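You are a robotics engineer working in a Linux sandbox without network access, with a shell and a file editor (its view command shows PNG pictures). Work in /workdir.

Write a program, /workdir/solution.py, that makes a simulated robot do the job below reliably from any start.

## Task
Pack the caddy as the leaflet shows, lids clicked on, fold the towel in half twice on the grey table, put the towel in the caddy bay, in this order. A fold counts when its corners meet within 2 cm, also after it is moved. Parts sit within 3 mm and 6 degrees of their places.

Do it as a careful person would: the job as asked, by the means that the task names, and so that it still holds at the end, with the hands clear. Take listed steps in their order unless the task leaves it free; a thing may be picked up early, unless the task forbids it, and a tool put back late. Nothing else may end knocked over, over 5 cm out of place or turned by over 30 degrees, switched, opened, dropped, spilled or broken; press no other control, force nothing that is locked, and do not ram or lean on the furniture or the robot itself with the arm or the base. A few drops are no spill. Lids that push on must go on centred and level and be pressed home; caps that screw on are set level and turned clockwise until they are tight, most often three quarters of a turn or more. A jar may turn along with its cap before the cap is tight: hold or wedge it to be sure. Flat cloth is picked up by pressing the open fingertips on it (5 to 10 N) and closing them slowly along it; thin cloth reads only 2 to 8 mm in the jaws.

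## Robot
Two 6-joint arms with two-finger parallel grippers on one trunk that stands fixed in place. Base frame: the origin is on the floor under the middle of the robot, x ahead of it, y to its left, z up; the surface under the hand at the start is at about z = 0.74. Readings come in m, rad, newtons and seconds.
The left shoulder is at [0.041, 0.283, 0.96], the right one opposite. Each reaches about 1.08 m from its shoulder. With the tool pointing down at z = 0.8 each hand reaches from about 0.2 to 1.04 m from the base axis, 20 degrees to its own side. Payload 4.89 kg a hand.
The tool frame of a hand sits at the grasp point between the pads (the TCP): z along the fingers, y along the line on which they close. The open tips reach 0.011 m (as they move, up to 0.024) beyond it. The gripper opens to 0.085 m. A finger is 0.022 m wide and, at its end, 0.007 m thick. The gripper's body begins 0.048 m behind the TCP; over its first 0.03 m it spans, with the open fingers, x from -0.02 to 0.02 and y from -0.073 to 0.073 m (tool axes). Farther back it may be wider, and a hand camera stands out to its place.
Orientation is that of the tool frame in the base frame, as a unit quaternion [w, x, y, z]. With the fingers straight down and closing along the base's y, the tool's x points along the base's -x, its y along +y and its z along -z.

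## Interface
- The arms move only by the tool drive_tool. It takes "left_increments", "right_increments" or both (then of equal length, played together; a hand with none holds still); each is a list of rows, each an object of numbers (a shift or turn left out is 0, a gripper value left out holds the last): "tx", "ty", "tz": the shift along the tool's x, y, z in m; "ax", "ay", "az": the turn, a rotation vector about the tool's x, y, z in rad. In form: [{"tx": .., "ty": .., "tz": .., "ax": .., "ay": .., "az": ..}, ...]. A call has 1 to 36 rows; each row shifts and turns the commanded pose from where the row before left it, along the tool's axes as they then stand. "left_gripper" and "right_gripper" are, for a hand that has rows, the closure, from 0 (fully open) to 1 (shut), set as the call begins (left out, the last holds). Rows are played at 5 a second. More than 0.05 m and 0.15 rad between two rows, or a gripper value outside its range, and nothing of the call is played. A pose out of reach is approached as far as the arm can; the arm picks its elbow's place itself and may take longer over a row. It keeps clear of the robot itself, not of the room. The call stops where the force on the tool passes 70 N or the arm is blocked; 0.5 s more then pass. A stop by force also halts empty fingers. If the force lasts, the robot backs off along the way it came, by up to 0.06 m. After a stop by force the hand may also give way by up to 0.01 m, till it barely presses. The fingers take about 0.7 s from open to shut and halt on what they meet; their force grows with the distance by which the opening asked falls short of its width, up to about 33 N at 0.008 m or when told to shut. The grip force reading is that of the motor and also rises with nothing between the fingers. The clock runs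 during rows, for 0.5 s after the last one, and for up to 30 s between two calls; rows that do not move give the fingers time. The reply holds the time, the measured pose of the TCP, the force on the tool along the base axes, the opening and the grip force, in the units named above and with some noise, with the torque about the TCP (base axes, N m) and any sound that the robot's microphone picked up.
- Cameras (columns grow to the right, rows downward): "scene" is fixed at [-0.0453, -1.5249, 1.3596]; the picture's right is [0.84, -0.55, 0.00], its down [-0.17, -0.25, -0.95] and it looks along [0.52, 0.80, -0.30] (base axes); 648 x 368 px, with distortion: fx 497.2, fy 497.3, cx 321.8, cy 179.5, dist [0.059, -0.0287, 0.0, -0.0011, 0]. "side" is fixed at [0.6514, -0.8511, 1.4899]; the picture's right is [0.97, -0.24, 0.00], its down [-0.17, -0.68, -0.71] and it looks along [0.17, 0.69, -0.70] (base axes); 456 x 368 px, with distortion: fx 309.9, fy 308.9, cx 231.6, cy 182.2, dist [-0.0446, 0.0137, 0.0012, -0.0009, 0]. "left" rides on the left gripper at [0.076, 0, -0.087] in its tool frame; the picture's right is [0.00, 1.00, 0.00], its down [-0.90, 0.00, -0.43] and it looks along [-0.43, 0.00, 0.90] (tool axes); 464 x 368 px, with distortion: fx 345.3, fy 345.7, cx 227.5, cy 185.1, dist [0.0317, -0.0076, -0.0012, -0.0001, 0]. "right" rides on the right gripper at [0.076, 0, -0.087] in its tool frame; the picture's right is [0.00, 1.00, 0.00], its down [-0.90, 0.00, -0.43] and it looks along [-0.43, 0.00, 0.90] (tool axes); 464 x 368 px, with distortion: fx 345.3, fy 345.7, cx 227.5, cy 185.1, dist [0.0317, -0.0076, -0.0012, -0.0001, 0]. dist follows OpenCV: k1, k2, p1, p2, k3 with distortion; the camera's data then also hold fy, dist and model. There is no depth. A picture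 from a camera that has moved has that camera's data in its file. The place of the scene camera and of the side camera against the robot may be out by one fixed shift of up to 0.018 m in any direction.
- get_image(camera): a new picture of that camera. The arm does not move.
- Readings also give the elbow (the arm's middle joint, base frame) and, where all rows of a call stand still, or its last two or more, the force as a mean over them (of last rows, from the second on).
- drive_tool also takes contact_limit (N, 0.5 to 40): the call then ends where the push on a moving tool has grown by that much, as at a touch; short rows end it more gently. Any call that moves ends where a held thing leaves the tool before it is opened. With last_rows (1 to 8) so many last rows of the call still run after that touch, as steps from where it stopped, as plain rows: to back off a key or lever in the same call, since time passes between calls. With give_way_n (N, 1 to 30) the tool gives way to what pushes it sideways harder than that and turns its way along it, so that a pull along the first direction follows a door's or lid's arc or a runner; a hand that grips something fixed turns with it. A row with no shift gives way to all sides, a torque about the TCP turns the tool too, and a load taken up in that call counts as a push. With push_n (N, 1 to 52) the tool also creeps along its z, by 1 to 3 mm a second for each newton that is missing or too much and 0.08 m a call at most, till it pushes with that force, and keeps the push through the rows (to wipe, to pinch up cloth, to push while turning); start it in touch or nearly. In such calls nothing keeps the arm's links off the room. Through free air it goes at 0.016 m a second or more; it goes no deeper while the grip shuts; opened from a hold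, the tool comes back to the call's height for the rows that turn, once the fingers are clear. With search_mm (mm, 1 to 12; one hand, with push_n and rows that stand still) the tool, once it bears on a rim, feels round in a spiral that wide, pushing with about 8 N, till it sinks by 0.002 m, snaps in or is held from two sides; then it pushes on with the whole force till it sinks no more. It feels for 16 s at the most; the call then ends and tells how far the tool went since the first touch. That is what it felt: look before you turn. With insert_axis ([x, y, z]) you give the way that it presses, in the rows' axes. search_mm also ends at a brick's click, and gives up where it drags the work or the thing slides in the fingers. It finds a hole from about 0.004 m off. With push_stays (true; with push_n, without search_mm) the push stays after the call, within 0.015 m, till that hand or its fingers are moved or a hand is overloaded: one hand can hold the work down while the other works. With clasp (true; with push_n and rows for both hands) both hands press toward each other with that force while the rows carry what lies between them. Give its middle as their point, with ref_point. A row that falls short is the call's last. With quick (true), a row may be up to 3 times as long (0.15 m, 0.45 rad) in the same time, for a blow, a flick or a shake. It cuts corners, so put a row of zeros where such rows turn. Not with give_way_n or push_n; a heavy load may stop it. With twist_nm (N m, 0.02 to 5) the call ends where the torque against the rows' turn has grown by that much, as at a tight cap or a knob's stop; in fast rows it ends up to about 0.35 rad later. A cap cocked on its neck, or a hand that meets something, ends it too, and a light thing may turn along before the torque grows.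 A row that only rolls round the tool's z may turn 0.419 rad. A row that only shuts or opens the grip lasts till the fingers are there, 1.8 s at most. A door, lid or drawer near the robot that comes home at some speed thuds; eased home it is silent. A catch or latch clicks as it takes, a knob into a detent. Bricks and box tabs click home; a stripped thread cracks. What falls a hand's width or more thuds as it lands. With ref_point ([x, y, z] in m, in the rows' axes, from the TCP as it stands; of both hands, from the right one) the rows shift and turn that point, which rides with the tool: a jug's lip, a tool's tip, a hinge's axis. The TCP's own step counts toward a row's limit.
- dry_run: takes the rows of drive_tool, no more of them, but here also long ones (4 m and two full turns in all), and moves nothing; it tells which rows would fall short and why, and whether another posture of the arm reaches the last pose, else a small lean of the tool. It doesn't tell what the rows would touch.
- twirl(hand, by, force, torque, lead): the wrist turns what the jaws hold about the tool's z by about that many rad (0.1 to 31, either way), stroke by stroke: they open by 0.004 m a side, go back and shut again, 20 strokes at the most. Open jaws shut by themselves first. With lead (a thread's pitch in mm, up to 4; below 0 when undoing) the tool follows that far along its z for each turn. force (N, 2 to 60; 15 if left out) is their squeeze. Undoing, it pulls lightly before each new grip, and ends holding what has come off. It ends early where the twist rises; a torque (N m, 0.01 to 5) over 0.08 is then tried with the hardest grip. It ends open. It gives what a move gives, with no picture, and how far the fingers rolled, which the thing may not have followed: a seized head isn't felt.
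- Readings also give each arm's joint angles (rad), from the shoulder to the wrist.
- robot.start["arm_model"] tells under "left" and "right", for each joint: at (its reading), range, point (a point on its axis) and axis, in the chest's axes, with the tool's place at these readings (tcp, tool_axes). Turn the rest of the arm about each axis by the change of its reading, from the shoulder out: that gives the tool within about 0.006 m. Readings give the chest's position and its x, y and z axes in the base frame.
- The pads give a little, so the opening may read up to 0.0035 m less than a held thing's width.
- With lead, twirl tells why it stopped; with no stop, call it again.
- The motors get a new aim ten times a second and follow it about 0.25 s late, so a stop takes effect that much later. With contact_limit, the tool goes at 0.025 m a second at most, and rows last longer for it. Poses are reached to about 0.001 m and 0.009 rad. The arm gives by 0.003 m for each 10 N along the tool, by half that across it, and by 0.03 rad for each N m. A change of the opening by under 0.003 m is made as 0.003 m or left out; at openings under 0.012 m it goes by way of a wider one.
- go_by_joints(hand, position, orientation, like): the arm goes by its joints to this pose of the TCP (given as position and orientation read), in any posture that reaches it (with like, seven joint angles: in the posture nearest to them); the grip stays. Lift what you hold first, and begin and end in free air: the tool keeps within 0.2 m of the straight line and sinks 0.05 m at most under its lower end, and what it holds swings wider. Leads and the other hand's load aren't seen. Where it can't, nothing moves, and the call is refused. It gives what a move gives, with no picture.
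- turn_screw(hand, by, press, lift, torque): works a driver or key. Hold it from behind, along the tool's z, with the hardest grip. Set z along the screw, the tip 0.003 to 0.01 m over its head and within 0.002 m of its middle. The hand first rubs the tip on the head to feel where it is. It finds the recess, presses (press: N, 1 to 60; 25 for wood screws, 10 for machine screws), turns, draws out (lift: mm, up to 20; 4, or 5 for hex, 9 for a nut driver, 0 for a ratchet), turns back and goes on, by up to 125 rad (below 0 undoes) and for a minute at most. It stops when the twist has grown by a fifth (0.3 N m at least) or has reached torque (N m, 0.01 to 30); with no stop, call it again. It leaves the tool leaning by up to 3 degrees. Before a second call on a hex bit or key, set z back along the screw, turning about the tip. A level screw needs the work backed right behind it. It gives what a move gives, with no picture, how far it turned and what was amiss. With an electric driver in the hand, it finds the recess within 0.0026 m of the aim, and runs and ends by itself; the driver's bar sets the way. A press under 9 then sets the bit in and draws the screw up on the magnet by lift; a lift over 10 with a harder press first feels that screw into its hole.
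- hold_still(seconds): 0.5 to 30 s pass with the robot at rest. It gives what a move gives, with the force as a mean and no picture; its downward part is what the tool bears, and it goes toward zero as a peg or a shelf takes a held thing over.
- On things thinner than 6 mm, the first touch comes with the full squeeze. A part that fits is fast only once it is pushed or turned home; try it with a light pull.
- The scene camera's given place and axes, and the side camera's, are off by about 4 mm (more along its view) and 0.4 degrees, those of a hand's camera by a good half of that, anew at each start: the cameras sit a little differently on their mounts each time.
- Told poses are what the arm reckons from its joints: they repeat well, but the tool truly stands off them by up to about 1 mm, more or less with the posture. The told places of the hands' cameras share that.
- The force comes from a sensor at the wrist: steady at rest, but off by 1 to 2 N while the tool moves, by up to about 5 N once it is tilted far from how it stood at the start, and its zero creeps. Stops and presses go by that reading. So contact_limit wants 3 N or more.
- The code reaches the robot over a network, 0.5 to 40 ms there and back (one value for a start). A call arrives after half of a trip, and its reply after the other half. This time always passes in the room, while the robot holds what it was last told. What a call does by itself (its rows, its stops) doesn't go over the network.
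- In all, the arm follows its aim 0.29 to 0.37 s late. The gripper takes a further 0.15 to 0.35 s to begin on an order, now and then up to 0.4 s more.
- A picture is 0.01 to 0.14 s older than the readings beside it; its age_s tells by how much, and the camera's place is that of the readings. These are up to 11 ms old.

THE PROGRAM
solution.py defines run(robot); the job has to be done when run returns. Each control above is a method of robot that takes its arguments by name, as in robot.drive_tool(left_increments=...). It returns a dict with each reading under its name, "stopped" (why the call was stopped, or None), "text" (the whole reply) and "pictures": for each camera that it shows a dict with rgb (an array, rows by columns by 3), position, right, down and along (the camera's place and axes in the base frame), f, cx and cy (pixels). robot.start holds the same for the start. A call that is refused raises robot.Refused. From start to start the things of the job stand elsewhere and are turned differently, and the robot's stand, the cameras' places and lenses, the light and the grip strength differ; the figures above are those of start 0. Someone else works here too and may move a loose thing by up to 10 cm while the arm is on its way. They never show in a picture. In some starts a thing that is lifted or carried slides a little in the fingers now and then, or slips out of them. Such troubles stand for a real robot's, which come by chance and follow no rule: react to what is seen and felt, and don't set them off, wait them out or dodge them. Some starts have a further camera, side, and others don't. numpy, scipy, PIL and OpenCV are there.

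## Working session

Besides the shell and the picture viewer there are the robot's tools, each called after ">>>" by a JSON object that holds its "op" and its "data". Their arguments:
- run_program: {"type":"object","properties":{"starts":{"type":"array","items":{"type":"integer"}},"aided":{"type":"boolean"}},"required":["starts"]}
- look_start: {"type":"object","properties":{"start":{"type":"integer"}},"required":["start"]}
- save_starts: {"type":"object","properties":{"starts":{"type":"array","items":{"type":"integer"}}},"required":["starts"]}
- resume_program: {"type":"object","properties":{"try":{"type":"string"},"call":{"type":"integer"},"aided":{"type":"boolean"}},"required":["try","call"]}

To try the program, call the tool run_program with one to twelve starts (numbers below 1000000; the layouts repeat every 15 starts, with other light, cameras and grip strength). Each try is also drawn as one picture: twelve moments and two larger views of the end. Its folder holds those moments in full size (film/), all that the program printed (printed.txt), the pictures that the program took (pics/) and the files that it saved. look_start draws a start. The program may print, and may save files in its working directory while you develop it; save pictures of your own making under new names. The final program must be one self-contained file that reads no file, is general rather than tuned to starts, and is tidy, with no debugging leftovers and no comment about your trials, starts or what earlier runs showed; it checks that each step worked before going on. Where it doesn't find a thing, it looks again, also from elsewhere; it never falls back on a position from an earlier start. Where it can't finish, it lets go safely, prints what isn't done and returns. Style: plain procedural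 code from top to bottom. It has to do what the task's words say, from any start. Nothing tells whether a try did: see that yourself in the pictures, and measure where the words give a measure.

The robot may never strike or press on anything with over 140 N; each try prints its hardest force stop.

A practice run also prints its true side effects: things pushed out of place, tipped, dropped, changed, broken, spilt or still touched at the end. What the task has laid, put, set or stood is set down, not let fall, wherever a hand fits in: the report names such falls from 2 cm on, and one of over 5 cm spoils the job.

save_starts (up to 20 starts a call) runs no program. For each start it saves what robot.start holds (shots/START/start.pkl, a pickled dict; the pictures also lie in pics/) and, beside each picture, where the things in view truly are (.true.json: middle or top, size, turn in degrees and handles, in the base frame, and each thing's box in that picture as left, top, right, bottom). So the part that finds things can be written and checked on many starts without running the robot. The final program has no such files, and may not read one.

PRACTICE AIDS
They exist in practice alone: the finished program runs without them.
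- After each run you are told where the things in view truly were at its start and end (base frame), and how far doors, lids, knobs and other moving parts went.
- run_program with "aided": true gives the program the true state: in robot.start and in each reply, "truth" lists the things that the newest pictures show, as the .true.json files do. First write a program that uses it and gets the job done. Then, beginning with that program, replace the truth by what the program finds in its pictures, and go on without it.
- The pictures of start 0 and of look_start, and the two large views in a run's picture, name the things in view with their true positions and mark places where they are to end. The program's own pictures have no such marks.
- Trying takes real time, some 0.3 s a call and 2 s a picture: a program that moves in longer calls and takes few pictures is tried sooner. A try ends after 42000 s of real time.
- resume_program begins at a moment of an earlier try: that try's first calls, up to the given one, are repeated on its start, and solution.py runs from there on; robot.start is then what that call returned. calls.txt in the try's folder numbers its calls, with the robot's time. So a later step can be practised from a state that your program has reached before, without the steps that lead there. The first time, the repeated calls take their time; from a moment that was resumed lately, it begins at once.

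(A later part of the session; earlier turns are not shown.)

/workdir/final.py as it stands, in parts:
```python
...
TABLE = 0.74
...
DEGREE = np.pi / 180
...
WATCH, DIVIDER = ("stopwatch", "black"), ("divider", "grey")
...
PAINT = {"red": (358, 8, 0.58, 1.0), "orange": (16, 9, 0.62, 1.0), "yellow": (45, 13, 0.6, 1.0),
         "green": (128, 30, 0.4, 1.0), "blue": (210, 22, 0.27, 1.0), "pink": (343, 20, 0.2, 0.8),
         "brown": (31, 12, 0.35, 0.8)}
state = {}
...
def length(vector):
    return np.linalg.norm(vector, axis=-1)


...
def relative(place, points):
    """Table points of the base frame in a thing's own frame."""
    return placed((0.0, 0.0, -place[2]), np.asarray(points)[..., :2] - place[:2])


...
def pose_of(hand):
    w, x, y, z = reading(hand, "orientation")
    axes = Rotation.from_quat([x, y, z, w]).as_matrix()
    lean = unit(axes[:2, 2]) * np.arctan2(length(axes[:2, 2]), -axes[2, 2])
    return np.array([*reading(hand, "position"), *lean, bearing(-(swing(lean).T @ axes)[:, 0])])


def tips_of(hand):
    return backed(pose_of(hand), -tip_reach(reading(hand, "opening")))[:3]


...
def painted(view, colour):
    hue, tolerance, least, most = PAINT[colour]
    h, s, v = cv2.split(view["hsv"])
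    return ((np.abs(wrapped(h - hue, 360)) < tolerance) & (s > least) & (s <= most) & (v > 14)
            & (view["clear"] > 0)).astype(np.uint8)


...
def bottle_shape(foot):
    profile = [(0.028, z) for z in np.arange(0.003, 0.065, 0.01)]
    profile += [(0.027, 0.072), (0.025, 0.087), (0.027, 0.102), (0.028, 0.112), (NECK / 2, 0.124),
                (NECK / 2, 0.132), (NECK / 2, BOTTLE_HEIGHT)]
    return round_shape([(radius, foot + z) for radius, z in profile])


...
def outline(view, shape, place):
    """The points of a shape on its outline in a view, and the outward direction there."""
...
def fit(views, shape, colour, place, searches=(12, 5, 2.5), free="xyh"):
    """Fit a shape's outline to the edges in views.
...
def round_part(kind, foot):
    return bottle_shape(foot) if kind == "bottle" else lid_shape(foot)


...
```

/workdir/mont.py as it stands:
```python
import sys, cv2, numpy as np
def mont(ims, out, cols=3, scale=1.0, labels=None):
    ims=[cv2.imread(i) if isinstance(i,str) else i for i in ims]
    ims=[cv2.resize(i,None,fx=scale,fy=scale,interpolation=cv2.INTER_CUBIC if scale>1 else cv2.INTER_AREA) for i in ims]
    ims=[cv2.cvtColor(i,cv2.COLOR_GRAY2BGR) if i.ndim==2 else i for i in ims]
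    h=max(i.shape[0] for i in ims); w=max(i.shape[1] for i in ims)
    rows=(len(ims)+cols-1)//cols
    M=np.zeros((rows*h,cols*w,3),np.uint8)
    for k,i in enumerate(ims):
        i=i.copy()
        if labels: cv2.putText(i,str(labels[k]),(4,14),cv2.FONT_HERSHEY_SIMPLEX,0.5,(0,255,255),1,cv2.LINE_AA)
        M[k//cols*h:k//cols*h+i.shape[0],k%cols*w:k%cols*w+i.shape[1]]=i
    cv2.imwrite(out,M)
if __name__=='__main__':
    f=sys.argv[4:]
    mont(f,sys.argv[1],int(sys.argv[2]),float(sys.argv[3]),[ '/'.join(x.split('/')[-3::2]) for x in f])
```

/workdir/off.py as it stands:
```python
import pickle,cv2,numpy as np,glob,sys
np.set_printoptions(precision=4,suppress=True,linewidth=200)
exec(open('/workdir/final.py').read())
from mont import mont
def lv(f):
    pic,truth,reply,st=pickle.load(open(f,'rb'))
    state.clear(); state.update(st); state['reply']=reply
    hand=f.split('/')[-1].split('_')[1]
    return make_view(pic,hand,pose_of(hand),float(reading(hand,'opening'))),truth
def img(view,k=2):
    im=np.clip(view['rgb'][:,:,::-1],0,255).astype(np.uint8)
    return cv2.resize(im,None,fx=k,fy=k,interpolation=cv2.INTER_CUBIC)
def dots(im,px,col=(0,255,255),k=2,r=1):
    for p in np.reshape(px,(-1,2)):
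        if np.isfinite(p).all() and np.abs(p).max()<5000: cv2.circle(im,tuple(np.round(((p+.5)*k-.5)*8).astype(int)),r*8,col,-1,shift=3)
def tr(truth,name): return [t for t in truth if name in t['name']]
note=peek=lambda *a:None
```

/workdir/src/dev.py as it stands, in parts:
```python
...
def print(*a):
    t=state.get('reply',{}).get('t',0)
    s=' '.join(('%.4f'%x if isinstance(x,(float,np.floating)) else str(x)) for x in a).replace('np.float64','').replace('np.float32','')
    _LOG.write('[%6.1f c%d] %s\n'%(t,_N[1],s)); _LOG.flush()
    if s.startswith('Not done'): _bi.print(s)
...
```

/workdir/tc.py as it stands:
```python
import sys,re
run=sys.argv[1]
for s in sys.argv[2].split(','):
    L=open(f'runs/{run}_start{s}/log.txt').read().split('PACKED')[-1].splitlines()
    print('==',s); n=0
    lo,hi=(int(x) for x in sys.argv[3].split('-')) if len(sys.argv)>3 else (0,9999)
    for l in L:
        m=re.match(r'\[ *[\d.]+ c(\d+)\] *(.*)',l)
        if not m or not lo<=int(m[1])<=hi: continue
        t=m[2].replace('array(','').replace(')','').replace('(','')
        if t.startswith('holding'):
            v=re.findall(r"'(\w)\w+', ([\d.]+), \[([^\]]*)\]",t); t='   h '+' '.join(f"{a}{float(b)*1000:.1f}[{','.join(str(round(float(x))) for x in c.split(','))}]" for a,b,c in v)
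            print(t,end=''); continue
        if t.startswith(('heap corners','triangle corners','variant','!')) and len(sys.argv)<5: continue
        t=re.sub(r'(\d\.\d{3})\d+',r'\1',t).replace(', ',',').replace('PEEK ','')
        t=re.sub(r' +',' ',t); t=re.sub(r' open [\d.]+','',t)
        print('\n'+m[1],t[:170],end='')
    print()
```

View /workdir/v/a.png

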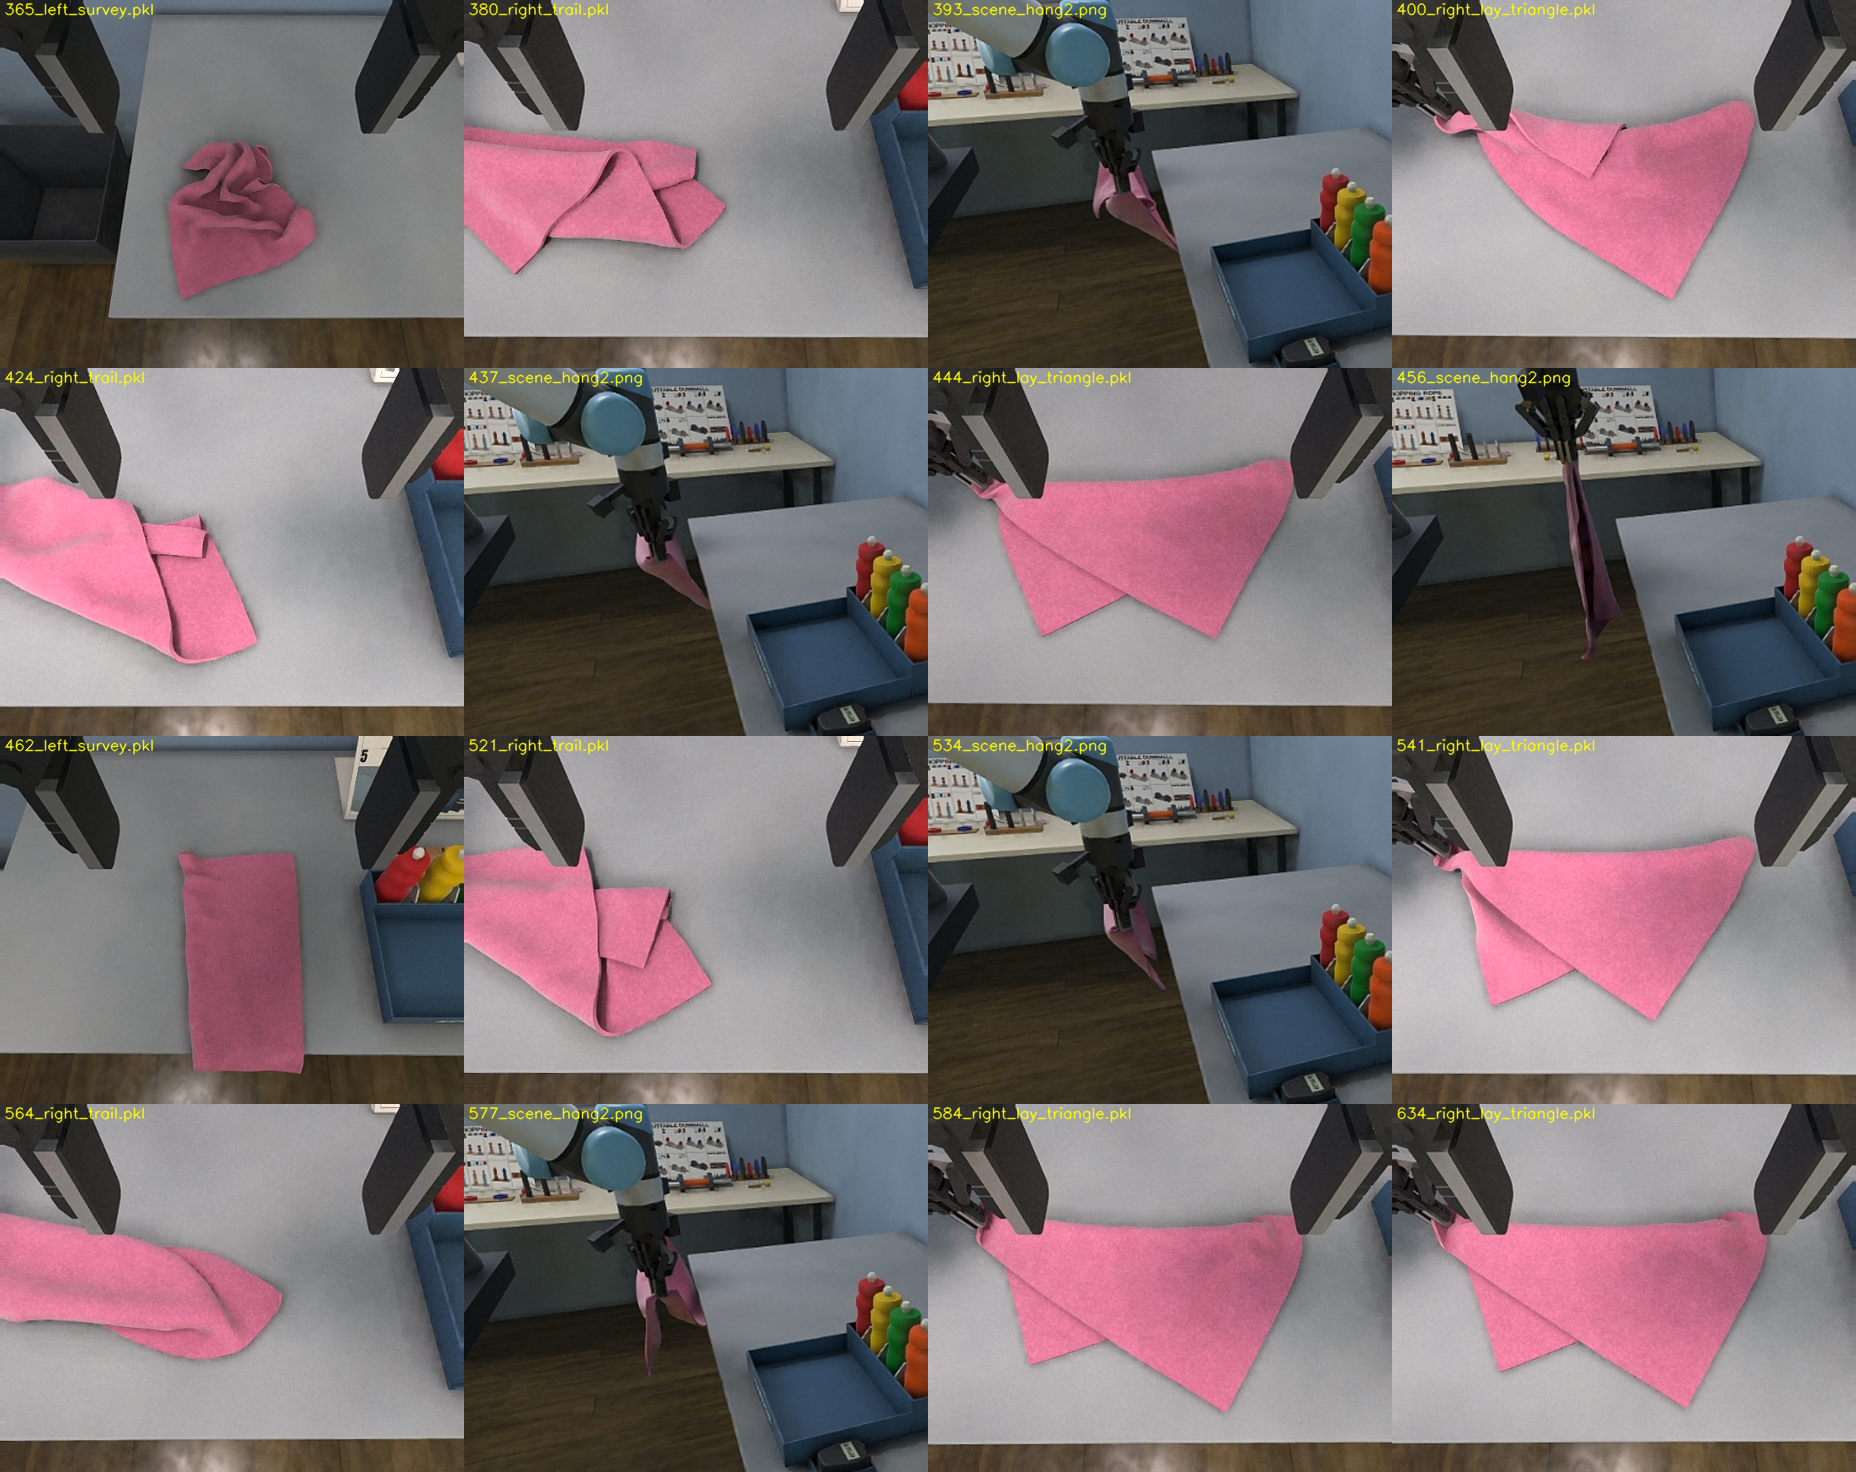

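```bash
cd /workdir && for d in runs/01[456]_start*; do echo -n "${d:5} "; grep -E "triangle corners" $d/log.txt | python3 -c "
import sys,re
for l in sys.stdin:
    c=re.search(r'c(\d+)\]',l)[1]
    v=re.findall(r'\]\), \(?([\d.]+)\)?, (\d+), \(?([\d.]+)',l)
    print('|',c,' '.join('%d/%s/%s'%(float(a)*1000,b,f) for a,b,f in v),end=' ')
print()"; done; python3 tc.py 016 51 322-383 | cut -c1-200;  python3 tc.py 016 53 331-420 | cut -c1-200
```

```text
014_start24 | 293 358/131/0.53 243/91/0.09 | 447 387/93/0.13 | 466 455/98/0.15 379/82/0.16 
014_start25 | 381 355/91/0.08 368/128/0.58 232/90/0.1 
014_start26 | 312 388/94/0.16 391/82/0.55 216/123/0.97 | 332 432/91/0.16 369/94/0.2 224/130/0.38 | 403 182/91/0.12 362/90/0.1 | 422 361/140/0.88 362/91/0.18 171/87/0.17 350/91/0.17 | 464 397/115/0.46 393/103/0.24 77/107/0.28 375/93/0.15 | 483 350/65/0.67 308/89/0.15 | 525 270/119/0.31 372/94/0.11 
014_start27 | 347 356/90/0.1 236/90/0.11 | 500 355/113/0.34 34/128/0.36 359/93/0.1 | 519 421/93/0.15 341/96/0.18 208/104/0.18 
014_start28 | 314 369/92/0.1 240/95/0.11 | 459 230/96/0.22 383/91/0.11 
014_start29 | 339 354/95/0.15 246/93/0.11 
014_start30 | 341 366/92/0.08 240/91/0.11 
014_start31 | 354 244/91/0.11 | 495 230/89/0.13 
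014_start32 | 320 383/130/0.79 248/93/0.11 
014_start33 | 340 354/90/0.1 241/92/0.09 | 493 415/91/0.25 206/99/0.31 
014_start34 | 331 369/91/0.13 365/137/0.43 245/91/0.09 
014_start35 | 313 348/124/0.55 367/103/0.34 236/92/0.11 | 466 377/152/1.38 343/161/1.17 148/99/0.3 213/96/0.21 
015_start36 | 318 364/90/0.12 245/123/0.35 | 378 365/129/0.76 239/96/0.2 368/94/0.13 
015_start37 | 328 364/91/0.12 244/92/0.09 
015_start38 | 349 363/92/0.11 261/118/0.29 | 403 365/93/0.12 250/97/0.19 
015_start39 | 328 365/92/0.12 372/109/0.34 244/92/0.11 | 498 351/111/0.32 276/128/0.39 210/106/0.53 
015_start40 | 393 365/89/0.1 248/90/0.1 
015_start41 | 359 355/93/0.14 243/91/0.12 
015_start42 | 311 359/91/0.13 242/91/0.12 
015_start43 | 318 252/112/0.29 354/92/0.1 | 372 387/94/0.11 339/179/14.14 338/178/9.03 | 416 220/103/0.29 350/94/0.18 
015_start44 | 346 369/101/0.26 251/91/0.1 
015_start45 | 399 375/91/0.1 252/92/0.11 
015_start46 | 329 365/90/0.11 250/91/0.1 
015_start47 | 359 356/90/0.11 235/91/0.12 
016_start48 | 387 366/92/0.1 241/91/0.09 
016_start49 | 317 365/90/0.08 240/92/0.13 
016_start50 | 400 363/91/0.11 | 444 219/91/0.12 351/93/0.13 | 541 338/92/0.12 213/91/0.11 | 584 201/94/0.11 381/92/0.11 | 634 212/91/0.12 374/90/0.1 | 696 210/91/0.11 375/95/0.13 | 766 370/105/0.38 204/93/0.12 
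016_start51 | 425 371/91/0.11 237/156/1.03 254/92/0.1 | 610 205/89/0.13 376/95/0.16 | 660 358/93/0.1 242/92/0.17 
016_start52 | 405 364/91/0.1 245/90/0.09 
016_start53 | 371 250/119/0.22 31/43/0.52 363/90/0.11 | 431 364/92/0.1 251/96/0.17 
016_start54 | 378 368/92/0.11 248/92/0.12 | 544 390/94/0.15 266/91/0.12 | 756 385/114/0.49 323/162/1.45 279/122/0.27 | 846 384/92/0.11 | 897 222/93/0.16 366/91/0.1 
016_start55 | 377 367/90/0.1 248/91/0.11 
016_start56 | 353 233/117/0.35 355/91/0.11 
016_start57 | 377 360/92/0.12 384/106/0.31 242/90/0.09 
016_start58 | 392 366/91/0.12 239/91/0.1 
016_start59 | 412 245/90/0.1 
== 51

328 survey [[876,424,3],[890,267,2],[762,206,20],[639,424,3]] d [158,247,237,143,296,251] top 57 tips []
328 near corners [0.638 0.423] [0.7 0.242] 0.191 area 0.451
330 close look [ 2.103 -3.075]
332 pressed 0.003 [ 1.1 -0.3 3.4]
337 pinched [[876,424,3],[890,267,2],[762,206,20],[669,405,2]] d [158,247,208,143,261,220] top 57 tips [[670,402,2]]   h l5.6[-1,0,5]   h l5.2[0,-1,-1]   h l5.2[0,-1,1]
343 trailed [[806,79,11],[761,72,3],[660,260,3],[824,447,42]] d [46,233,370,213,382,252] top 74 tips [[820,446,41]]
343 trail length 0.378 [0.759 0.073]
348 close look [-2.583 0.861]
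350 pressed 0.003 [ 0.3 -0.6 3. ]
355 pinched [[802,77,11],[764,108,3],[659,259,3],[820,452,3]] d [50,232,376,184,349,251] top 71 tips [[760,110,2]]   h l6.0[0,-2,5]   h l6.0[1,0,-1]   h l6.0[0,-1,0]
361 trailed [[890,347,3],[826,444,41],[735,103,9],[613,175,3]] d [122,289,326,354,345,142] top 57 tips [[822,446,40]]
361 trail length 0.417 [0.58 0.106]
366 close look [-4.714 2.793]
368 pressed 0.009 [-0.1 -1.4 3.6]
374 pinched [[890,347,3],[823,473,24],[736,106,7],[616,177,3]] d [144,286,322,378,362,139] top 47 tips [[605,134,7]]   h l7.2[0,-1,4]   h l6.8[1,0,-1]   h l6.8[0,-1,1]
380 trailed [[612,111,3],[830,31,28],[686,409,3],[811,414,3]] d [234,307,363,405,384,125] top 63 tips [[822,446,40]]
380 trail length 0.416 [0.846 0.03 ]
383 Trying again: can't make out a short side of the towel
== 53

337 survey [[853,314,3],[873,160,2],[771,123,43],[618,298,3]] d [155,212,236,116,290,236] top 57 tips []
337 near corners [0.619 0.297] [0.679 0.14 ] 0.168 area 0.425
339 close look [ 2.770 -1.648]
341 pressed 0.003 [-0.7 -0.9 2.8]
346 pinched [[853,314,3],[873,160,2],[765,112,28],[652,283,2]] d [155,222,203,121,253,207] top 57 tips [[652,281,2]]   h l4.0[0,0,4]   h l4.0[0,0,0]   h l4.0[0,-1,1]
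352 trailed [[854,21,3],[701,-28,3],[673,202,3],[826,401,43]] d [161,256,383,232,449,254] top 51 tips [[823,400,42]]
352 trail length 0.444 [ 0.703 -0.028]
354 close look [-1.375 0.666]
356 pressed 0.003 [ 0.2 -1.2 2.5]
361 pinched [[854,21,3],[709,9,2],[674,202,3],[826,400,43]] d [145,255,382,196,410,253] top 50 tips [[823,400,42],[710,10,2]]   h l4.0[0,-1,0] r4.5[0,0,3]   h l4.0[0,-1,0] r4.0[0,0,-1]   h l4.0[0,-1,1
364 hang2 [[614,0,-100],[516,-91,112],[449,118,-3],[518,312,112]] d [251,225,389,248,403,236] top 124 tips [[515,313,111],[515,-90,111]]   h l4.0[0,-1,1] r4.0[1,0,0]
366 draped [[661,-6,3],[857,-89,15],[732,111,9],[859,310,14]] d [213,137,373,236,399,236] top 39 tips [[856,311,13],[856,-89,14]]   h l4.0[0,-1,0]
373 close look [-11.488 -3.511]
375 pressed 0.008 [0.1 0.1 3.2]
381 pinched [[660,5,3],[861,-102,3],[742,114,8],[859,312,20]] d [228,136,366,247,414,230] top 35 tips [[856,311,20],[843,63,4]]   h l4.0[0,-1,0] r4.5[0,0,4]   h l4.0[0,0,0] r4.5[0,0,0]   h l4.0[0,-1,1
384 hang2 [[518,-29,-55],[464,-50,91],[467,-63,162],[515,129,288]] d [157,225,378,72,271,235] top 307 tips [[515,127,287],[514,-86,285]]   h l4.0[-1,0,1] r4.5[-1,-1,0]
386 draped [[622,-25,3],[755,-41,8],[833,-57,8],[948,128,14]] d [134,213,360,80,257,218] top 34 tips [[948,126,13],[961,-87,12]]
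390 near corners [ 0.625 -0.022] [ 0.713 -0.148] 0.154 area 0.635
390 Trying again: the towel doesn't lie open
397 survey [[623,-26,3],[755,-41,8],[833,-57,8],[916,183,25]] d [133,212,361,80,276,255] top 35 tips []
397 near corners [ 0.63 -0.018] [ 0.708 -0.143] 0.147 area 0.633
399 close look [ 1.703 -1.308]
401 pressed 0.003 [-0.3 -0.4 3.2]
406 pinched [[659,-30,3],[753,-41,8],[832,-57,8],[916,183,25]] d [95,175,335,81,278,255] top 35 tips [[659,-33,2]]   h l4.8[-2,0,5]   h l4.0[0,0,0]   h l4.0[0,-1,0]
412 trailed [[827,401,41],[763,252,3],[706,-58,5],[821,173,3]] d [167,476,231,315,98,258] top 52 tips [[823,400,42]]
412 trail length 0.471 [ 0.706 -0.056]
414 close look [0.458 0.25 ]
416 pressed 0.002 [-0.6 0.2 5.4]
```

```bash
cd /workdir && grep -v "stops so far" runs/016_start51/log.txt | awk '{print}' | sed -n '/c40\]/,/c225\]/p' | cut -c1-220 | head -90; echo; grep -v "stops so far" runs/016_start59/log.txt | sed -n '/c27[0-9]\]/,/c31[0-9]\]/p' | cut -c1-200 | head -50
```

```text
[ 490.2 c274] lid touch -0.0106 [0.3 0.3 2.5]
[ 492.1 c275] lid push -0.0109 [-1.2  0.3 15.7]
[ 498.0 c279] lid top 0.0022 [-0.3  0.1  2.3]
[ 501.0 c280]    ! wait<press_lid<click_lid ['heard: snap']
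[ 501.0 c280] lid press 25 -0.0003 [-2.5  0.8 24.5]
[ 505.6 c284] track [ 0.001   0.0001 -0.0032] 111 0.9474
[ 505.6 c284] bottle off red [-0.0001  0.0003] 0.4444
[ 505.6 c284] bottle off yellow [-0.0009  0.0028] 0.4677
[ 505.6 c284] bottle off green [-0.0018  0.0017] 0.6148
[ 505.6 c284] bottle off orange [0.0003 0.0013] 0.7578
[ 512.2 c288] Trying again: the fingers met something at the yellow bottle
[ 515.2 c291] find_caddy -> None
[ 517.1 c293] find_caddy -> [ 0.7199 -0.3098  0.0395]
[ 519.0 c295] track [ 0.0007  0.0001 -0.0016] 105 0.9528
[ 519.0 c295] bottle off red [0.0003 0.    ] 0.4537
[ 519.0 c295] bottle off yellow [0.     0.0028] 0.5242
[ 519.0 c295] bottle off green [-0.001   0.0016] 0.5574
[ 519.0 c295] bottle off orange [0.001  0.0009] 0.7578
[ 525.6 c299] Trying again: the fingers met something at the yellow bottle
[ 528.6 c302] find_caddy -> None
[ 530.7 c304] find_caddy -> [ 0.7202 -0.3101  0.0396]
[ 532.6 c306] track [ 0.0001  0.0006 -0.0017] 105 0.9524
[ 532.6 c306] bottle off red [0.0005 0.0002] 0.4019
[ 532.6 c306] bottle off yellow [-0.0003  0.0026] 0.4480
[ 532.6 c306] bottle off green [-0.0012  0.0016] 0.6098
[ 532.6 c306] bottle off orange [0.0009 0.0009] 0.7308
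[ 562.3 c327] track [-0.      0.      0.0005] 107 0.9533
[ 562.3 c327] bottle off red [0.0006 0.0001] 0.4259
[ 562.3 c327] bottle off yellow [0.0003 0.0003] 0.5040
[ 562.3 c327] bottle off green [-0.0006  0.0002] 0.4960
[ 562.3 c327] bottle off orange [0.0011 0.0009] 0.7287
[ 573.6 c334] sight ('stopwatch', 'black') -> [ 0.9728 -0.4429 -2.2111]
[ 582.1 c339] pick ('stopwatch', 'black') -> True
[ 592.0 c342] watch in hand [ 0.0007 -0.0009  0.0034] 1.0000
[ 601.2 c348] watch short 0.0000 0.0000 [-1.2 -3.4  1.2]
[ 603.8 c351] sight ('stopwatch', 'black') -> [ 0.7008 -0.4721  0.0336]
[ 608.0 c353] track [ 0.      0.0009 -0.0022] 101 0.9208
[ 608.0 c353] watch off [-0.0001  0.0009 -0.0026]
[ 608.0 c353] PACKED
[ 608.0 c353] variant 5 {'inset2': 0.028, 'offset': 0.03, 'tilt3': 35, 'again': False} middle 0.0747
[ 612.3 c359] PEEK survey [[865, 443, 3], [878, 291, 2], [720, 183, 3], [653, 434, 3]] d [153, 298, 212, 191, 267, 260] open 0.4100 top 58 tips []
[ 612.3 c359] near corners [0.6523 0.4337] [0.708 0.19 ] 0.2499 area 0.4376
[ 612.3 c359] heap corners [(array([0.6513, 0.4366]), 72, (0.27)), (array([0.7133, 0.182 ]), 106, (0.32)), (array([0.8667, 0.4425]), 81, (0.61)), (array([0.911 , 0.2907]), 134, (1.15)), (array([0.919,
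[ 615.5 c361] close look [ 3.3289 -3.552 ]
[ 619.6 c363] pressed 0.0034 [-0.3  0.1  3. ]
[ 626.7 c368] PEEK pinched [[864, 443, 3], [878, 291, 2], [720, 183, 3], [686, 411, 2]] d [153, 297, 181, 191, 226, 231] open 0.4000 top 58 tips [[679, 404, 1]]
[ 626.7 c368] holding [('left', array(0.0044), array([0.5, 0.1, 6.2]))]
[ 633.8 c370] holding [('left', array(0.0044), array([-1.1, -1. , -0.3]))]
[ 638.5 c371] holding [('left', array(0.0044), array([-0.7, -0.4,  0.4]))]
[ 641.2 c374] PEEK trailed [[840, 85, 3], [706, 55, 16], [679, 262, 3], [832, 453, 39]] d [138, 239, 370, 209, 418, 247] open 0.4600 top 55 tips [[820, 454, 39]]
```

```bash
cd /workdir && grep -v "stops so far" runs/016_start51/log.txt | awk -F'[]c]' '$2>=36 && $2<=230' | cut -c1-220 | head -90; ls runs/016_start51 | head -70 | tr '\n' ' '; grep -n -A12 -E "^ *(28[6-8]|29[7-9])\b" runs/016_start59/calls.txt | head -20 | cut -c1-200
```

```text
[  57.7 c39] find_dividers -> [array([ 0.9651, -0.31  ,  0.005 ]), array([ 0.9648, -0.274 ,  0.002 ])]
[  67.5 c44]    ! move<pick_divider<insert_divider ['stopped in row 5 (right hand): the held thing left the tool; the commanded pose is now the measured one']
[  67.5 c44] Trying again: what the hand held slipped out of the fingers
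[  70.7 c47] find_caddy -> [ 0.7378 -0.3171 -0.0629]
[  74.5 c49] find_dividers -> [array([ 0.9668, -0.3098,  0.0147]), array([ 0.9649, -0.2743,  0.0023])]
[  89.4 c59] track [-0.0001 -0.0005  0.0008] 50 0.9412
[  93.4 c61] divider at (0, 0) [  0.7424  -0.1564 -11.7613] [0.9 0.6 0.6]
[  96.2 c62] divider short -0.0003 [1.7 1.2 9.3]
[ 103.1 c66] find_dividers -> [array([ 0.9649, -0.2741,  0.0019])]
[ 117.7 c76] track [-0.0002  0.0003  0.0004] 50 0.9583
[ 124.8 c81] divider at (0, 0) [ -0.2035  -0.2314 -11.1613] [1.  0.3 0.1]
[ 127.9 c82] divider short -0.0004 [ 0.2  1.3 -0.7]
[ 144.5 c91] sight ('bottle', 'orange') -> [0.6872 0.0111 0.    ]
[ 151.4 c95] pick ('bottle', 'orange') -> True
[ 153.6 c96]    ! move<carry<stow_bottle ['stopped in row 5 (right hand): the held thing left the tool; the commanded pose is now the measured one']
[ 153.6 c96] Trying again: what the hand held slipped out of the fingers
[ 157.1 c99] find_caddy -> [ 0.7371 -0.317  -0.0604]
[ 165.2 c104] sight ('bottle', 'orange') -> [0.6866 0.0091 0.    ]
[ 170.8 c107] pick ('bottle', 'orange') -> True
[ 184.0 c110] track [-0.0002 -0.0005  0.0011] 49 0.9184
[ 189.3 c112] bottle short -0.0006 [-0.9  0.   1.3]
[ 191.8 c115] bottle off orange [-0.0009  0.0002] 0.5000
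[ 200.4 c120] sight ('bottle', 'yellow') -> [ 0.9133 -0.0921  0.    ]
[ 207.7 c124] pick ('bottle', 'yellow') -> True
[ 213.5 c126] track [ 0.     -0.      0.0001] 47 0.9787
[ 218.9 c128] bottle short 0.0002 [-0.1  0.8  0.5]
[ 221.2 c131] bottle off yellow [-0.001  0.001] 0.5000
[ 228.4 c136] sight ('bottle', 'green') -> [ 0.9787 -0.201   0.    ]
[ 234.0 c139] pick ('bottle', 'green') -> True
[ 240.5 c141] track [-0.0006  0.0003 -0.0031] 23 0.8261
[ 245.8 c143] bottle short 0.0001 [0.1 1.4 0.8]
[ 248.1 c146] bottle off green [-0.0003  0.0003] 0.3981
[ 257.6 c152] sight ('bottle', 'red') -> [1.0272 0.0678 0.    ]
[ 259.3 c154] sight ('bottle', 'red') -> [1.0315 0.0671 0.    ]
[ 265.0 c157]    ! wait<set_jaws<close_on<pick ['stopped in row 1 (left hand): the held thing left the tool; the commanded pose is now the measured one']
[ 267.5 c159] Trying again: missed the red bottle
[ 272.4 c162] find_caddy -> [ 0.7371 -0.3169 -0.0596]
[ 281.9 c168] sight ('bottle', 'red') -> None
[ 281.9 c168] Trying again: the red bottle isn't where it was seen
[ 286.7 c171] find_caddy -> [ 0.7371 -0.3169 -0.0603]
[ 296.9 c177] sight ('bottle', 'red') -> [1.0247 0.0671 0.    ]
[ 298.7 c179] sight ('bottle', 'red') -> None
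[ 298.7 c179] Trying again: the red bottle isn't where it was seen
[ 304.9 c182] find_caddy -> [ 0.7367 -0.3171 -0.0602]
[ 304.9 c182] GAVE UP gave up after several tries
[ 313.2 c187] sight ('lid', 'green') -> [ 0.7749 -0.0142  0.    ]
[ 321.9 c193] pick ('lid', 'green') -> True
[ 328.7 c195] track [0.0003 0.     0.0001] 24 0.7917
[ 333.0 c197] lid touch -0.0104 [0.  1.2 0.7]
[ 334.9 c198] lid push -0.0109 [-1.4  1.4 15.9]
[ 340.1 c202] lid top 0.0019 [0.4 0.4 0.7]
[ 342.3 c203]    ! wait<press_lid<click_lid ['heard: snap']
[ 342.3 c203] lid press 25 0.0000 [-1.4  0.  25.3]
[ 353.1 c210] sight ('lid', 'orange') -> [ 0.6758 -0.0864  0.    ]
[ 363.5 c218] Trying again: missed the orange lid
[ 368.2 c221] find_caddy -> [ 0.737  -0.317  -0.0604]
[ 376.1 c226] sight ('lid', 'orange') -> [ 0.7354 -0.024   0.    ]
003_right_search_for.pkl 005_right_calibrate.pkl 007_right_calibrate.pkl 009_right_calibrate.pkl 011_right_calibrate.pkl 013_right_calibrate.pkl 015_right_search_for.pkl 017_right_search_for.pkl 019_right_racked_dividers.pkl 021_right_pick_divider.pkl 029_right_insert_divider.pkl 039_right_racked_dividers.pkl 041_right_pick_divider.pkl 047_right_search_for.pkl 049_right_racked_dividers.pkl 051_right_pick_divider.pkl 059_right_insert_divider.pkl 066_right_racked_dividers.pkl 068_right_pick_divider.pkl 076_right_insert_divider.pkl 085_left_locate.pkl 087_right_locate.pkl 089_right_locate.pkl 091_right_pick.pkl 099_right_search_for.pkl 100_left_locate.pkl 102_right_locate.pkl 104_right_pick.pkl 110_right_stow_bottle.pkl 115_right_stow_bottle.pkl 116_left_locate.pkl 118_right_locate.pkl 120_right_pick.pkl 126_right_stow_bottle.pkl 131_right_stow_bottle.pkl 132_left_locate.pkl 134_right_locate.pkl 136_right_pick.pkl 141_right_stow_bottle.pkl 146_right_stow_bottle.pkl 147_left_locate.pkl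 149_right_locate.pkl 152_left_pick.pkl 154_left_pick.pkl 162_right_search_for.pkl 163_left_locate.pkl 165_right_locate.pkl 168_left_pick.pkl 171_right_search_for.pkl 172_left_locate.pkl 174_right_locate.pkl 177_left_pick.pkl 179_left_pick.pkl 182_right_search_for.pkl 183_left_locate.pkl 185_right_locate.pkl 187_right_pick.pkl 195_right_click_lid.pkl 206_left_locate.pkl 208_right_locate.pkl 210_right_pick.pkl 221_right_search_for.pkl 222_left_locate.pkl 224_right_locate.pkl 226_right_pick.pkl 234_right_click_lid.pkl 242_left_locate.pkl 244_right_locate.pkl 246_right_pick.pkl 251_right_click_lid.pkl 286:286 509.1 s drive_tool
287:287 511.3 s drive_tool
288:288 512.2 s drive_tool
289-289 513.1 s drive_tool
290-290 515.2 s drive_tool
291-291 515.2 s get_image
292-292 517.1 s drive_tool
293-293 517.2 s get_image
294-294 519.0 s drive_tool
295-295 519.1 s get_image
296-296 521.0 s drive_tool
297:297 522.5 s drive_tool
298:298 524.7 s drive_tool
299:299 525.6 s drive_tool
300-300 526.5 s drive_tool
301-301 528.6 s drive_tool
302-302 528.7 s get_image
303-303 530.7 s drive_tool
304-304 530.7 s get_image
305-305 532.6 s drive_tool
```

```bash
cd /workdir && cat > t_c.py <<'E'
from off import *
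ims=[]
for n in (152,154,168,177,179):
    v,t=lv(glob.glob('runs/016_start51/%03d_*'%n)[0]); th=('bottle','red')
    T=[x['centre'] for x in tr(t,'sports bottle')]; p0=state['loose'][th]
    print(n,T,p0,pose_of('left'),state['white'])
    for free in ('xy','xyz'):
        r=fit([v],bottle_shape(TABLE),'red',p0,(24,10,4,2.5),free); print('   ',free,r)
    im=img(v); dots(im,outline(v,bottle_shape(TABLE),(1.012,0.07,0))[1]); m=painted(v,'red'); 
    ims+= [im,cv2.resize(m*255,None,fx=2,fy=2)]
mont(ims,'v/a.png',4,.5)
E
python3 t_c.py
```

```text
152 [[1.012, 0.07, 0.81], [0.867, -0.291, 0.814], [0.864, -0.359, 0.814], [0.859, -0.428, 0.814]] [1.0067 0.0711 0.    ] [ 0.9761  0.0777  0.9265  0.5496 -0.1181 -0.2211] {'right': array([1.0054, 1.0013, 0.9933], dtype=float32), 'left': array([0.9521, 1.0044, 1.0436], dtype=float32)}
    xy (array([1.004 , 0.0701, 0.    ]), np.float64(0.0), np.float64(0.24))
    xyz (array([1.0272, 0.0678, 0.    ]), np.float64(-0.011456069933547752), np.float64(0.25))
154 [[1.012, 0.07, 0.81], [0.867, -0.291, 0.814], [0.864, -0.359, 0.814], [0.859, -0.428, 0.814]] [1.0272 0.0678 0.    ] [ 0.9975  0.0754  0.9273  0.5363 -0.124  -0.2186] {'right': array([1.0054, 1.0013, 0.9933], dtype=float32), 'left': array([0.9521, 1.0044, 1.0436], dtype=float32)}
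    xy (array([1.022, 0.07 , 0.   ]), np.float64(0.0), np.float64(0.06779661016949153))
    xyz (array([1.0315, 0.0671, 0.    ]), np.float64(-0.015849528509755056), np.float64(0.26519337016574585))
168 [[1.011, 0.069, 0.81], [0.867, -0.291, 0.814], [0.864, -0.359, 0.814], [0.859, -0.428, 0.814]] [1.0061 0.07   0.    ] [ 0.9758  0.0772  0.9266  0.5425 -0.1239 -0.2229] {'right': array([1.0054, 1.0013, 0.9933], dtype=float32), 'left': array([0.9521, 1.0044, 1.0436], dtype=float32)}
    xy (array([1.0029, 0.0691, 0.    ]), np.float64(0.0), np.float64(0.2459016393442623))
    xyz (array([1.0222, 0.0687, 0.    ]), np.float64(-0.009643208706811311), np.float64(0.19811320754716982))
177 [[1.011, 0.069, 0.81], [0.867, -0.291, 0.814], [0.864, -0.359, 0.814], [0.859, -0.428, 0.814]] [1.0091 0.0691 0.    ] [ 0.9779  0.0735  0.9274  0.5444 -0.1283 -0.2232] {'right': array([1.0054, 1.0013, 0.9933], dtype=float32), 'left': array([0.9521, 1.0044, 1.0436], dtype=float32)}
    xy (array([1.0033, 0.069 , 0.    ]), np.float64(0.0), np.float64(0.23780487804878048))
    xyz (array([1.0247, 0.0671, 0.    ]), np.float64(-0.010829672826374951), np.float64(0.23557692307692307))
179 [[1.011, 0.069, 0.81], [0.867, -0.291, 0.814], [0.864, -0.359, 0.814], [0.859, -0.428, 0.814]] [1.0247 0.0671 0.    ] [ 0.9941  0.0742  0.9262  0.5471 -0.121  -0.2252] {'right': array([1.0054, 1.0013, 0.9933], dtype=float32), 'left': array([0.9521, 1.0044, 1.0436], dtype=float32)}
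    xy (array([1.0044, 0.0733, 0.    ]), np.float64(0.0), np.float64(0.13690476190476192))
    xyz (array([1.0341, 0.0654, 0.    ]), np.float64(-0.01691792272087245), np.float64(0.20812182741116753))
```

View /workdir/v/a.png

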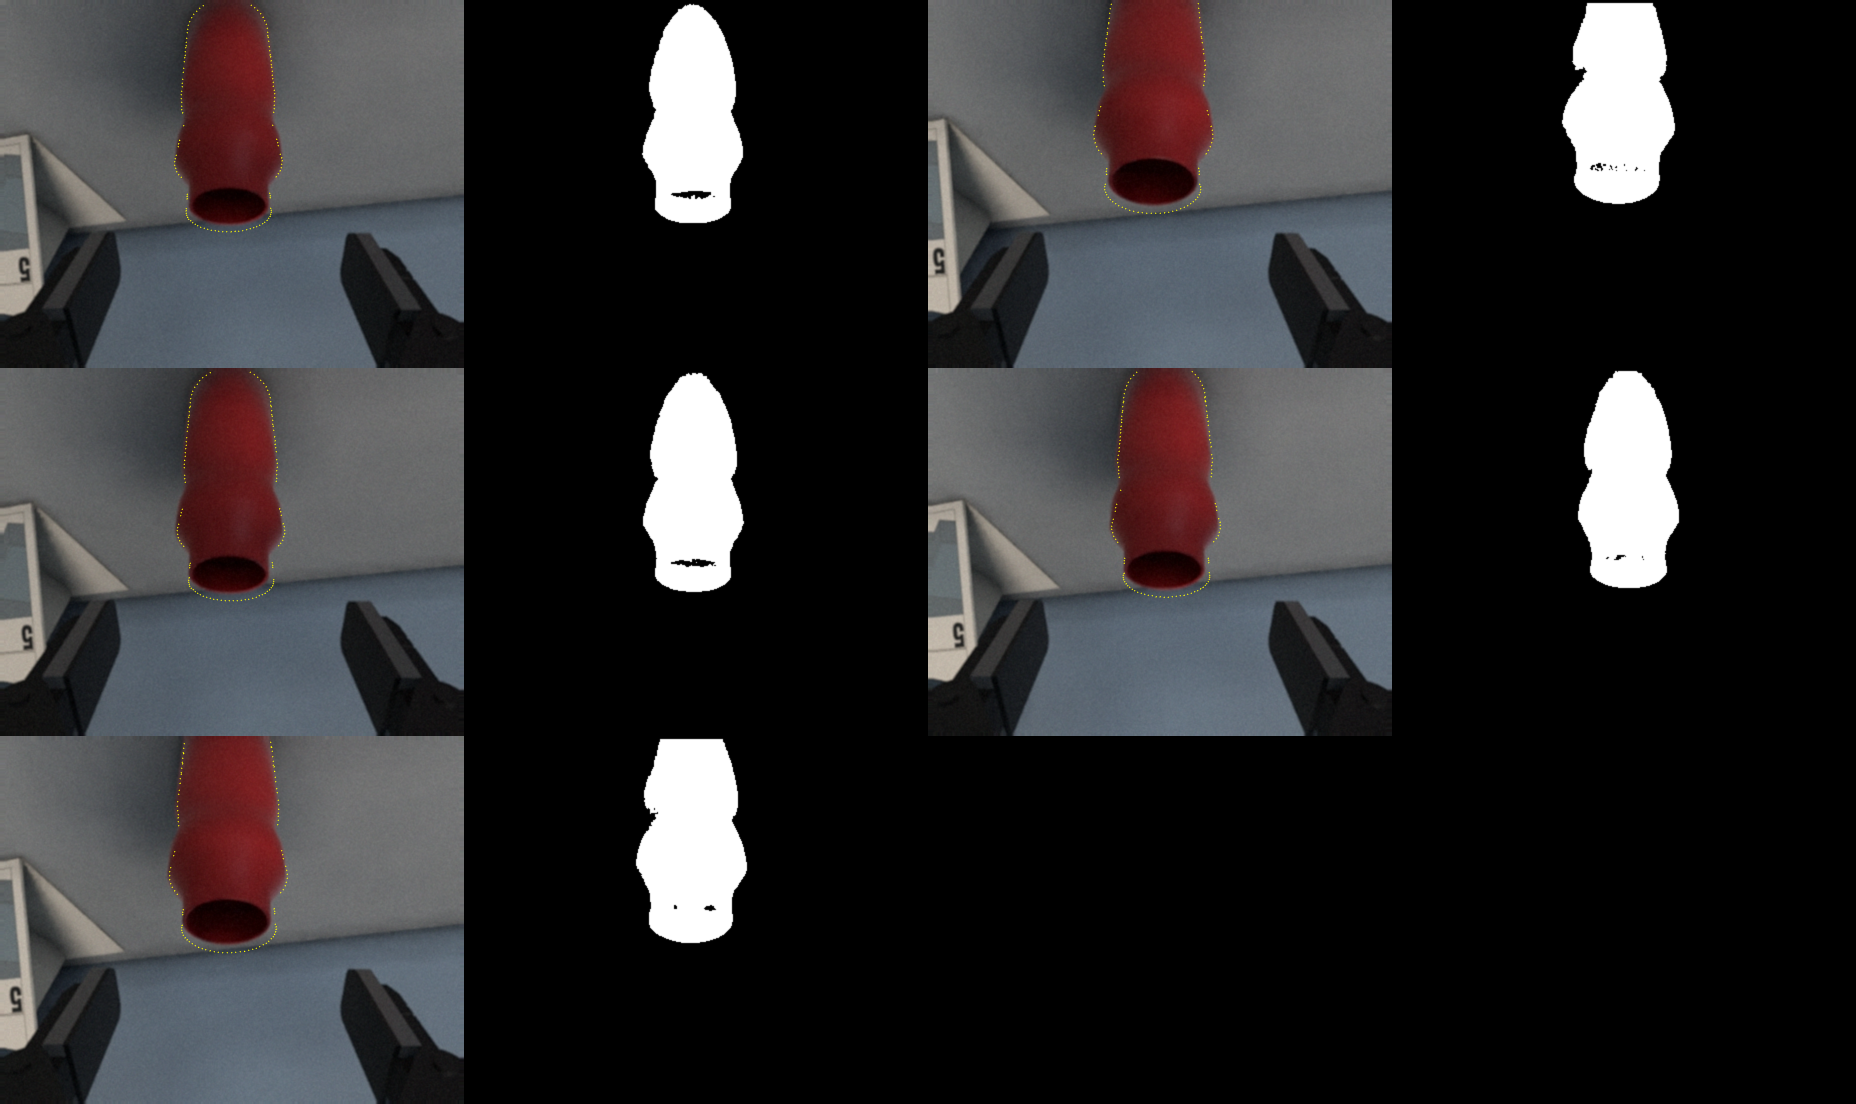

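```bash
cd /workdir && cat > t_c.py <<'E'
from off import *
import re
R=[]
for f in sorted(glob.glob('runs/01[3456]_start*/*_left_pick.pkl')):
    v,t=lv(f); tip=tips_of('left')
    th=min(state['loose'],key=lambda k:length(state['loose'][k][:2]-tip[:2])+(0.2 if (k[0]=='bottle')!=(tip[2]>.85) else 0))
    if th==WATCH: continue
    T=np.array([x['centre'][:2] for x in tr(t,'sports bottle' if th[0]=='bottle' else 'bottle lid')]); p0=state['loose'][th]
    if not len(T): continue
    T=T[np.argmin(length(T-p0[:2]))]; y=pose_of('left')[5]; o=[relative((*T,y),p0)*1000]
    for loose in (0,1):
        old=PAINT[th[1]]
        if loose: PAINT[th[1]]=(old[0],old[1]+4,old[2]*.6,1)
        for free in ('xy','xyz'):
            r=fit([v],round_part(th[0],TABLE),th[1],p0,(24,10,4,2.5),free); o.append([*(relative((*T,y),r[0])*1000),r[2]])
        PAINT[th[1]]=old
    print(f[5:20],th[0][0],th[1][:3],int(length(pose_of('left')[3:5])/DEGREE),' | '.join(' '.join('%5.1f'%x for x in a) for a in o))
E
python3 t_c.py
```

```text
014_start25/154 b gre 32   3.5   3.6 |  -1.9   3.2   0.3 |  -1.3   3.4   0.5 |  -1.4   3.4   0.6 |  -1.4   3.4   0.7
014_start25/281 l ora 23   1.4   1.5 |  -4.6   3.2   0.5 |  -1.2   3.3   0.8 |  -4.6   3.2   0.5 |  -1.3   3.3   0.9
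014_start26/225 l red 0  -1.0   1.8 |   0.3   0.6   0.5 |   1.8   0.6   1.0 |   0.4   0.6   0.6 |   1.8   0.6   1.0
014_start27/258 l red 0  -2.0   1.8 |  -1.6  -1.3   0.5 |  -0.1  -1.5   1.0 |  -1.6  -1.3   0.5 |  -0.1  -1.5   1.0
014_start29/179 l gre 0   1.1   2.2 |  -1.2   1.2   0.4 |   2.0   0.9   1.0 |  -1.2   1.2   0.4 |   2.0   0.9   1.0
014_start29/247 l red 23   1.5   2.5 |  -1.4   0.9   0.3 |   5.6   0.7   0.7 |  -1.4   1.2   0.4 |   5.4   0.8   0.9
014_start31/154 b red 60   4.9   3.7 |  -0.2   0.7   0.4 |  -0.3   0.7   0.4 |  -1.6   0.7   0.7 |  -1.8   0.7   0.7
014_start32/132 b ora 47   2.5   3.3 |   0.9  -2.9   0.2 |   2.3  -3.0   0.5 |   2.1  -3.1   0.5 |   1.7  -2.9   0.8
014_start33/155 b yel 32   1.5   1.5 |  -3.5   0.6   0.5 |  -1.2   0.6   0.5 |  -2.7   0.5   0.8 |  -1.6   0.6   0.8
014_start35/224 l red 0   1.0   2.1 |  -1.7  -0.3   0.8 |  -0.8  -0.4   1.0 |  -1.7  -0.3   0.8 |  -0.8  -0.4   1.0
015_start36/140 b red 31   0.8   2.8 |  -4.0   0.5   0.3 |  14.0   1.4   0.2 |  -3.2   1.0   0.7 |  -1.4   1.1   0.7
015_start36/142 b red 31  14.0   1.4 |  -3.7   0.4   0.3 |  -1.5   0.9   0.3 |  -3.1   1.2   0.7 |  -1.7   1.1   0.7
015_start36/144 b red 32  -1.5   0.9 |  -3.4   0.8   0.3 |  15.0   2.2   0.2 |  -2.9   1.3   0.7 |  -1.6   1.3   0.7
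015_start36/153 b red 32   0.6   2.6 |  -3.7   0.6   0.3 |  -0.8   1.1   0.3 |  -3.3   1.1   0.7 |  -1.6   1.2   0.7
015_start40/154 b gre 32   1.0   2.7 |  -2.0   2.6   0.6 |  -0.8   2.6   0.5 |  -1.7   2.5   0.7 |  -0.9   2.6   0.7
015_start40/265 l ora 23   0.1   1.6 |  -0.9   2.6   0.8 |  -0.5   2.7   0.8 |  -0.9   2.6   0.9 |  -0.6   2.7   0.9
015_start41/256 l red 0  -0.5   3.8 |   1.5   1.6   0.5 |   3.0   1.5   1.0 |   1.5   1.6   0.5 |   3.0   1.5   1.0
015_start42/226 l red 0  -1.5   0.4 |  -1.9  -1.1   0.5 |   0.5  -1.3   0.9 |  -1.9  -1.1   0.4 |   0.5  -1.3   0.9
015_start44/193 l gre 0   0.7   3.6 |  -1.8   1.2   0.6 |  -0.6   1.3   1.0 |  -1.8   1.2   0.6 |  -0.6   1.3   1.0
015_start44/227 l red 23   0.6   3.1 |  -3.2   1.3   0.5 |  -0.8   1.2   0.7 |  -3.2   1.3   0.5 |  -0.7   1.3   0.8
015_start46/156 b red 56   1.2   4.1 |   0.2  -0.8   0.3 |   0.6  -0.8   0.5 |  -0.2  -0.7   0.5 |  -0.2  -0.7   0.7
015_start47/172 b ora 48   2.9   2.7 |  -0.3  -2.8   0.4 |  -0.1  -2.8   0.6 |  -0.5  -2.8   0.6 |  -0.3  -2.8   0.7
016_start48/132 b yel 31   1.2  -2.8 |  -1.7  -0.6   0.5 |   0.2  -0.6   0.5 |  -1.0  -0.5   0.7 |  -0.1  -0.5   0.8
016_start50/256 l red 0  -1.1  -4.4 |  -2.5  -1.6   0.5 |  -1.0  -1.7   1.0 |  -2.5  -1.6   0.5 |  -1.0  -1.7   1.0
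016_start51/152 b red 32  -5.4  -0.1 |  -7.8  -1.6   0.2 |  15.3   1.2   0.2 |   0.3   0.3   0.6 |   0.4   0.2   0.7
016_start51/154 b red 31  15.3   1.2 |   9.7   2.2   0.1 |  19.6   1.4   0.3 |  -0.3   0.2   0.6 |  -0.2   0.3   0.7
016_start51/168 b red 31  -5.0  -0.1 |  -7.9  -1.7   0.2 |  10.9   2.2   0.2 |   0.8   0.3   0.6 |   1.0   0.2   0.7
016_start51/177 b red 32  -1.9  -0.3 |  -7.5  -1.8   0.2 |  13.7   1.1   0.2 |   0.8   0.2   0.5 |   0.8   0.2   0.7
016_start51/179 b red 32  13.7   1.2 |  -7.4   2.7   0.1 |  23.3   1.6   0.2 |   0.4   0.3   0.5 |   0.2   0.3   0.7
016_start55/131 b gre 32   0.1   0.8 |  -1.1   0.1   0.3 |   2.6   0.7   0.5 |   1.3   0.7   0.6 |   2.2   0.7   0.7
016_start55/256 l ora 23   2.0   1.9 |   0.5   0.7   0.7 |   2.2   0.8   0.8 |   0.5   0.8   0.7 |   2.1   0.8   0.8
016_start56/239 l red 0  -1.5  -3.4 |  -0.3  -3.3   0.5 |   1.6  -3.3   0.9 |  -0.3  -3.3   0.5 |   1.6  -3.3   1.0
016_start57/231 l red 0  -1.8   1.4 |   1.1   0.0   0.9 |   0.8  -0.0   1.0 |   1.1   0.0   0.9 |   0.8   0.0   1.0
016_start59/181 l gre 0  -3.3   0.2 |  -1.2  -0.5   0.7 |  -0.1  -0.3   1.0 |  -1.2  -0.4   0.7 |  -0.1  -0.3   1.0
016_start59/218 l red 16  -3.9  -0.2 |  -1.8  -0.4   0.6 |   0.0  -0.5   0.8 |  -1.8  -0.4   0.6 |  -0.0  -0.5   0.9
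```

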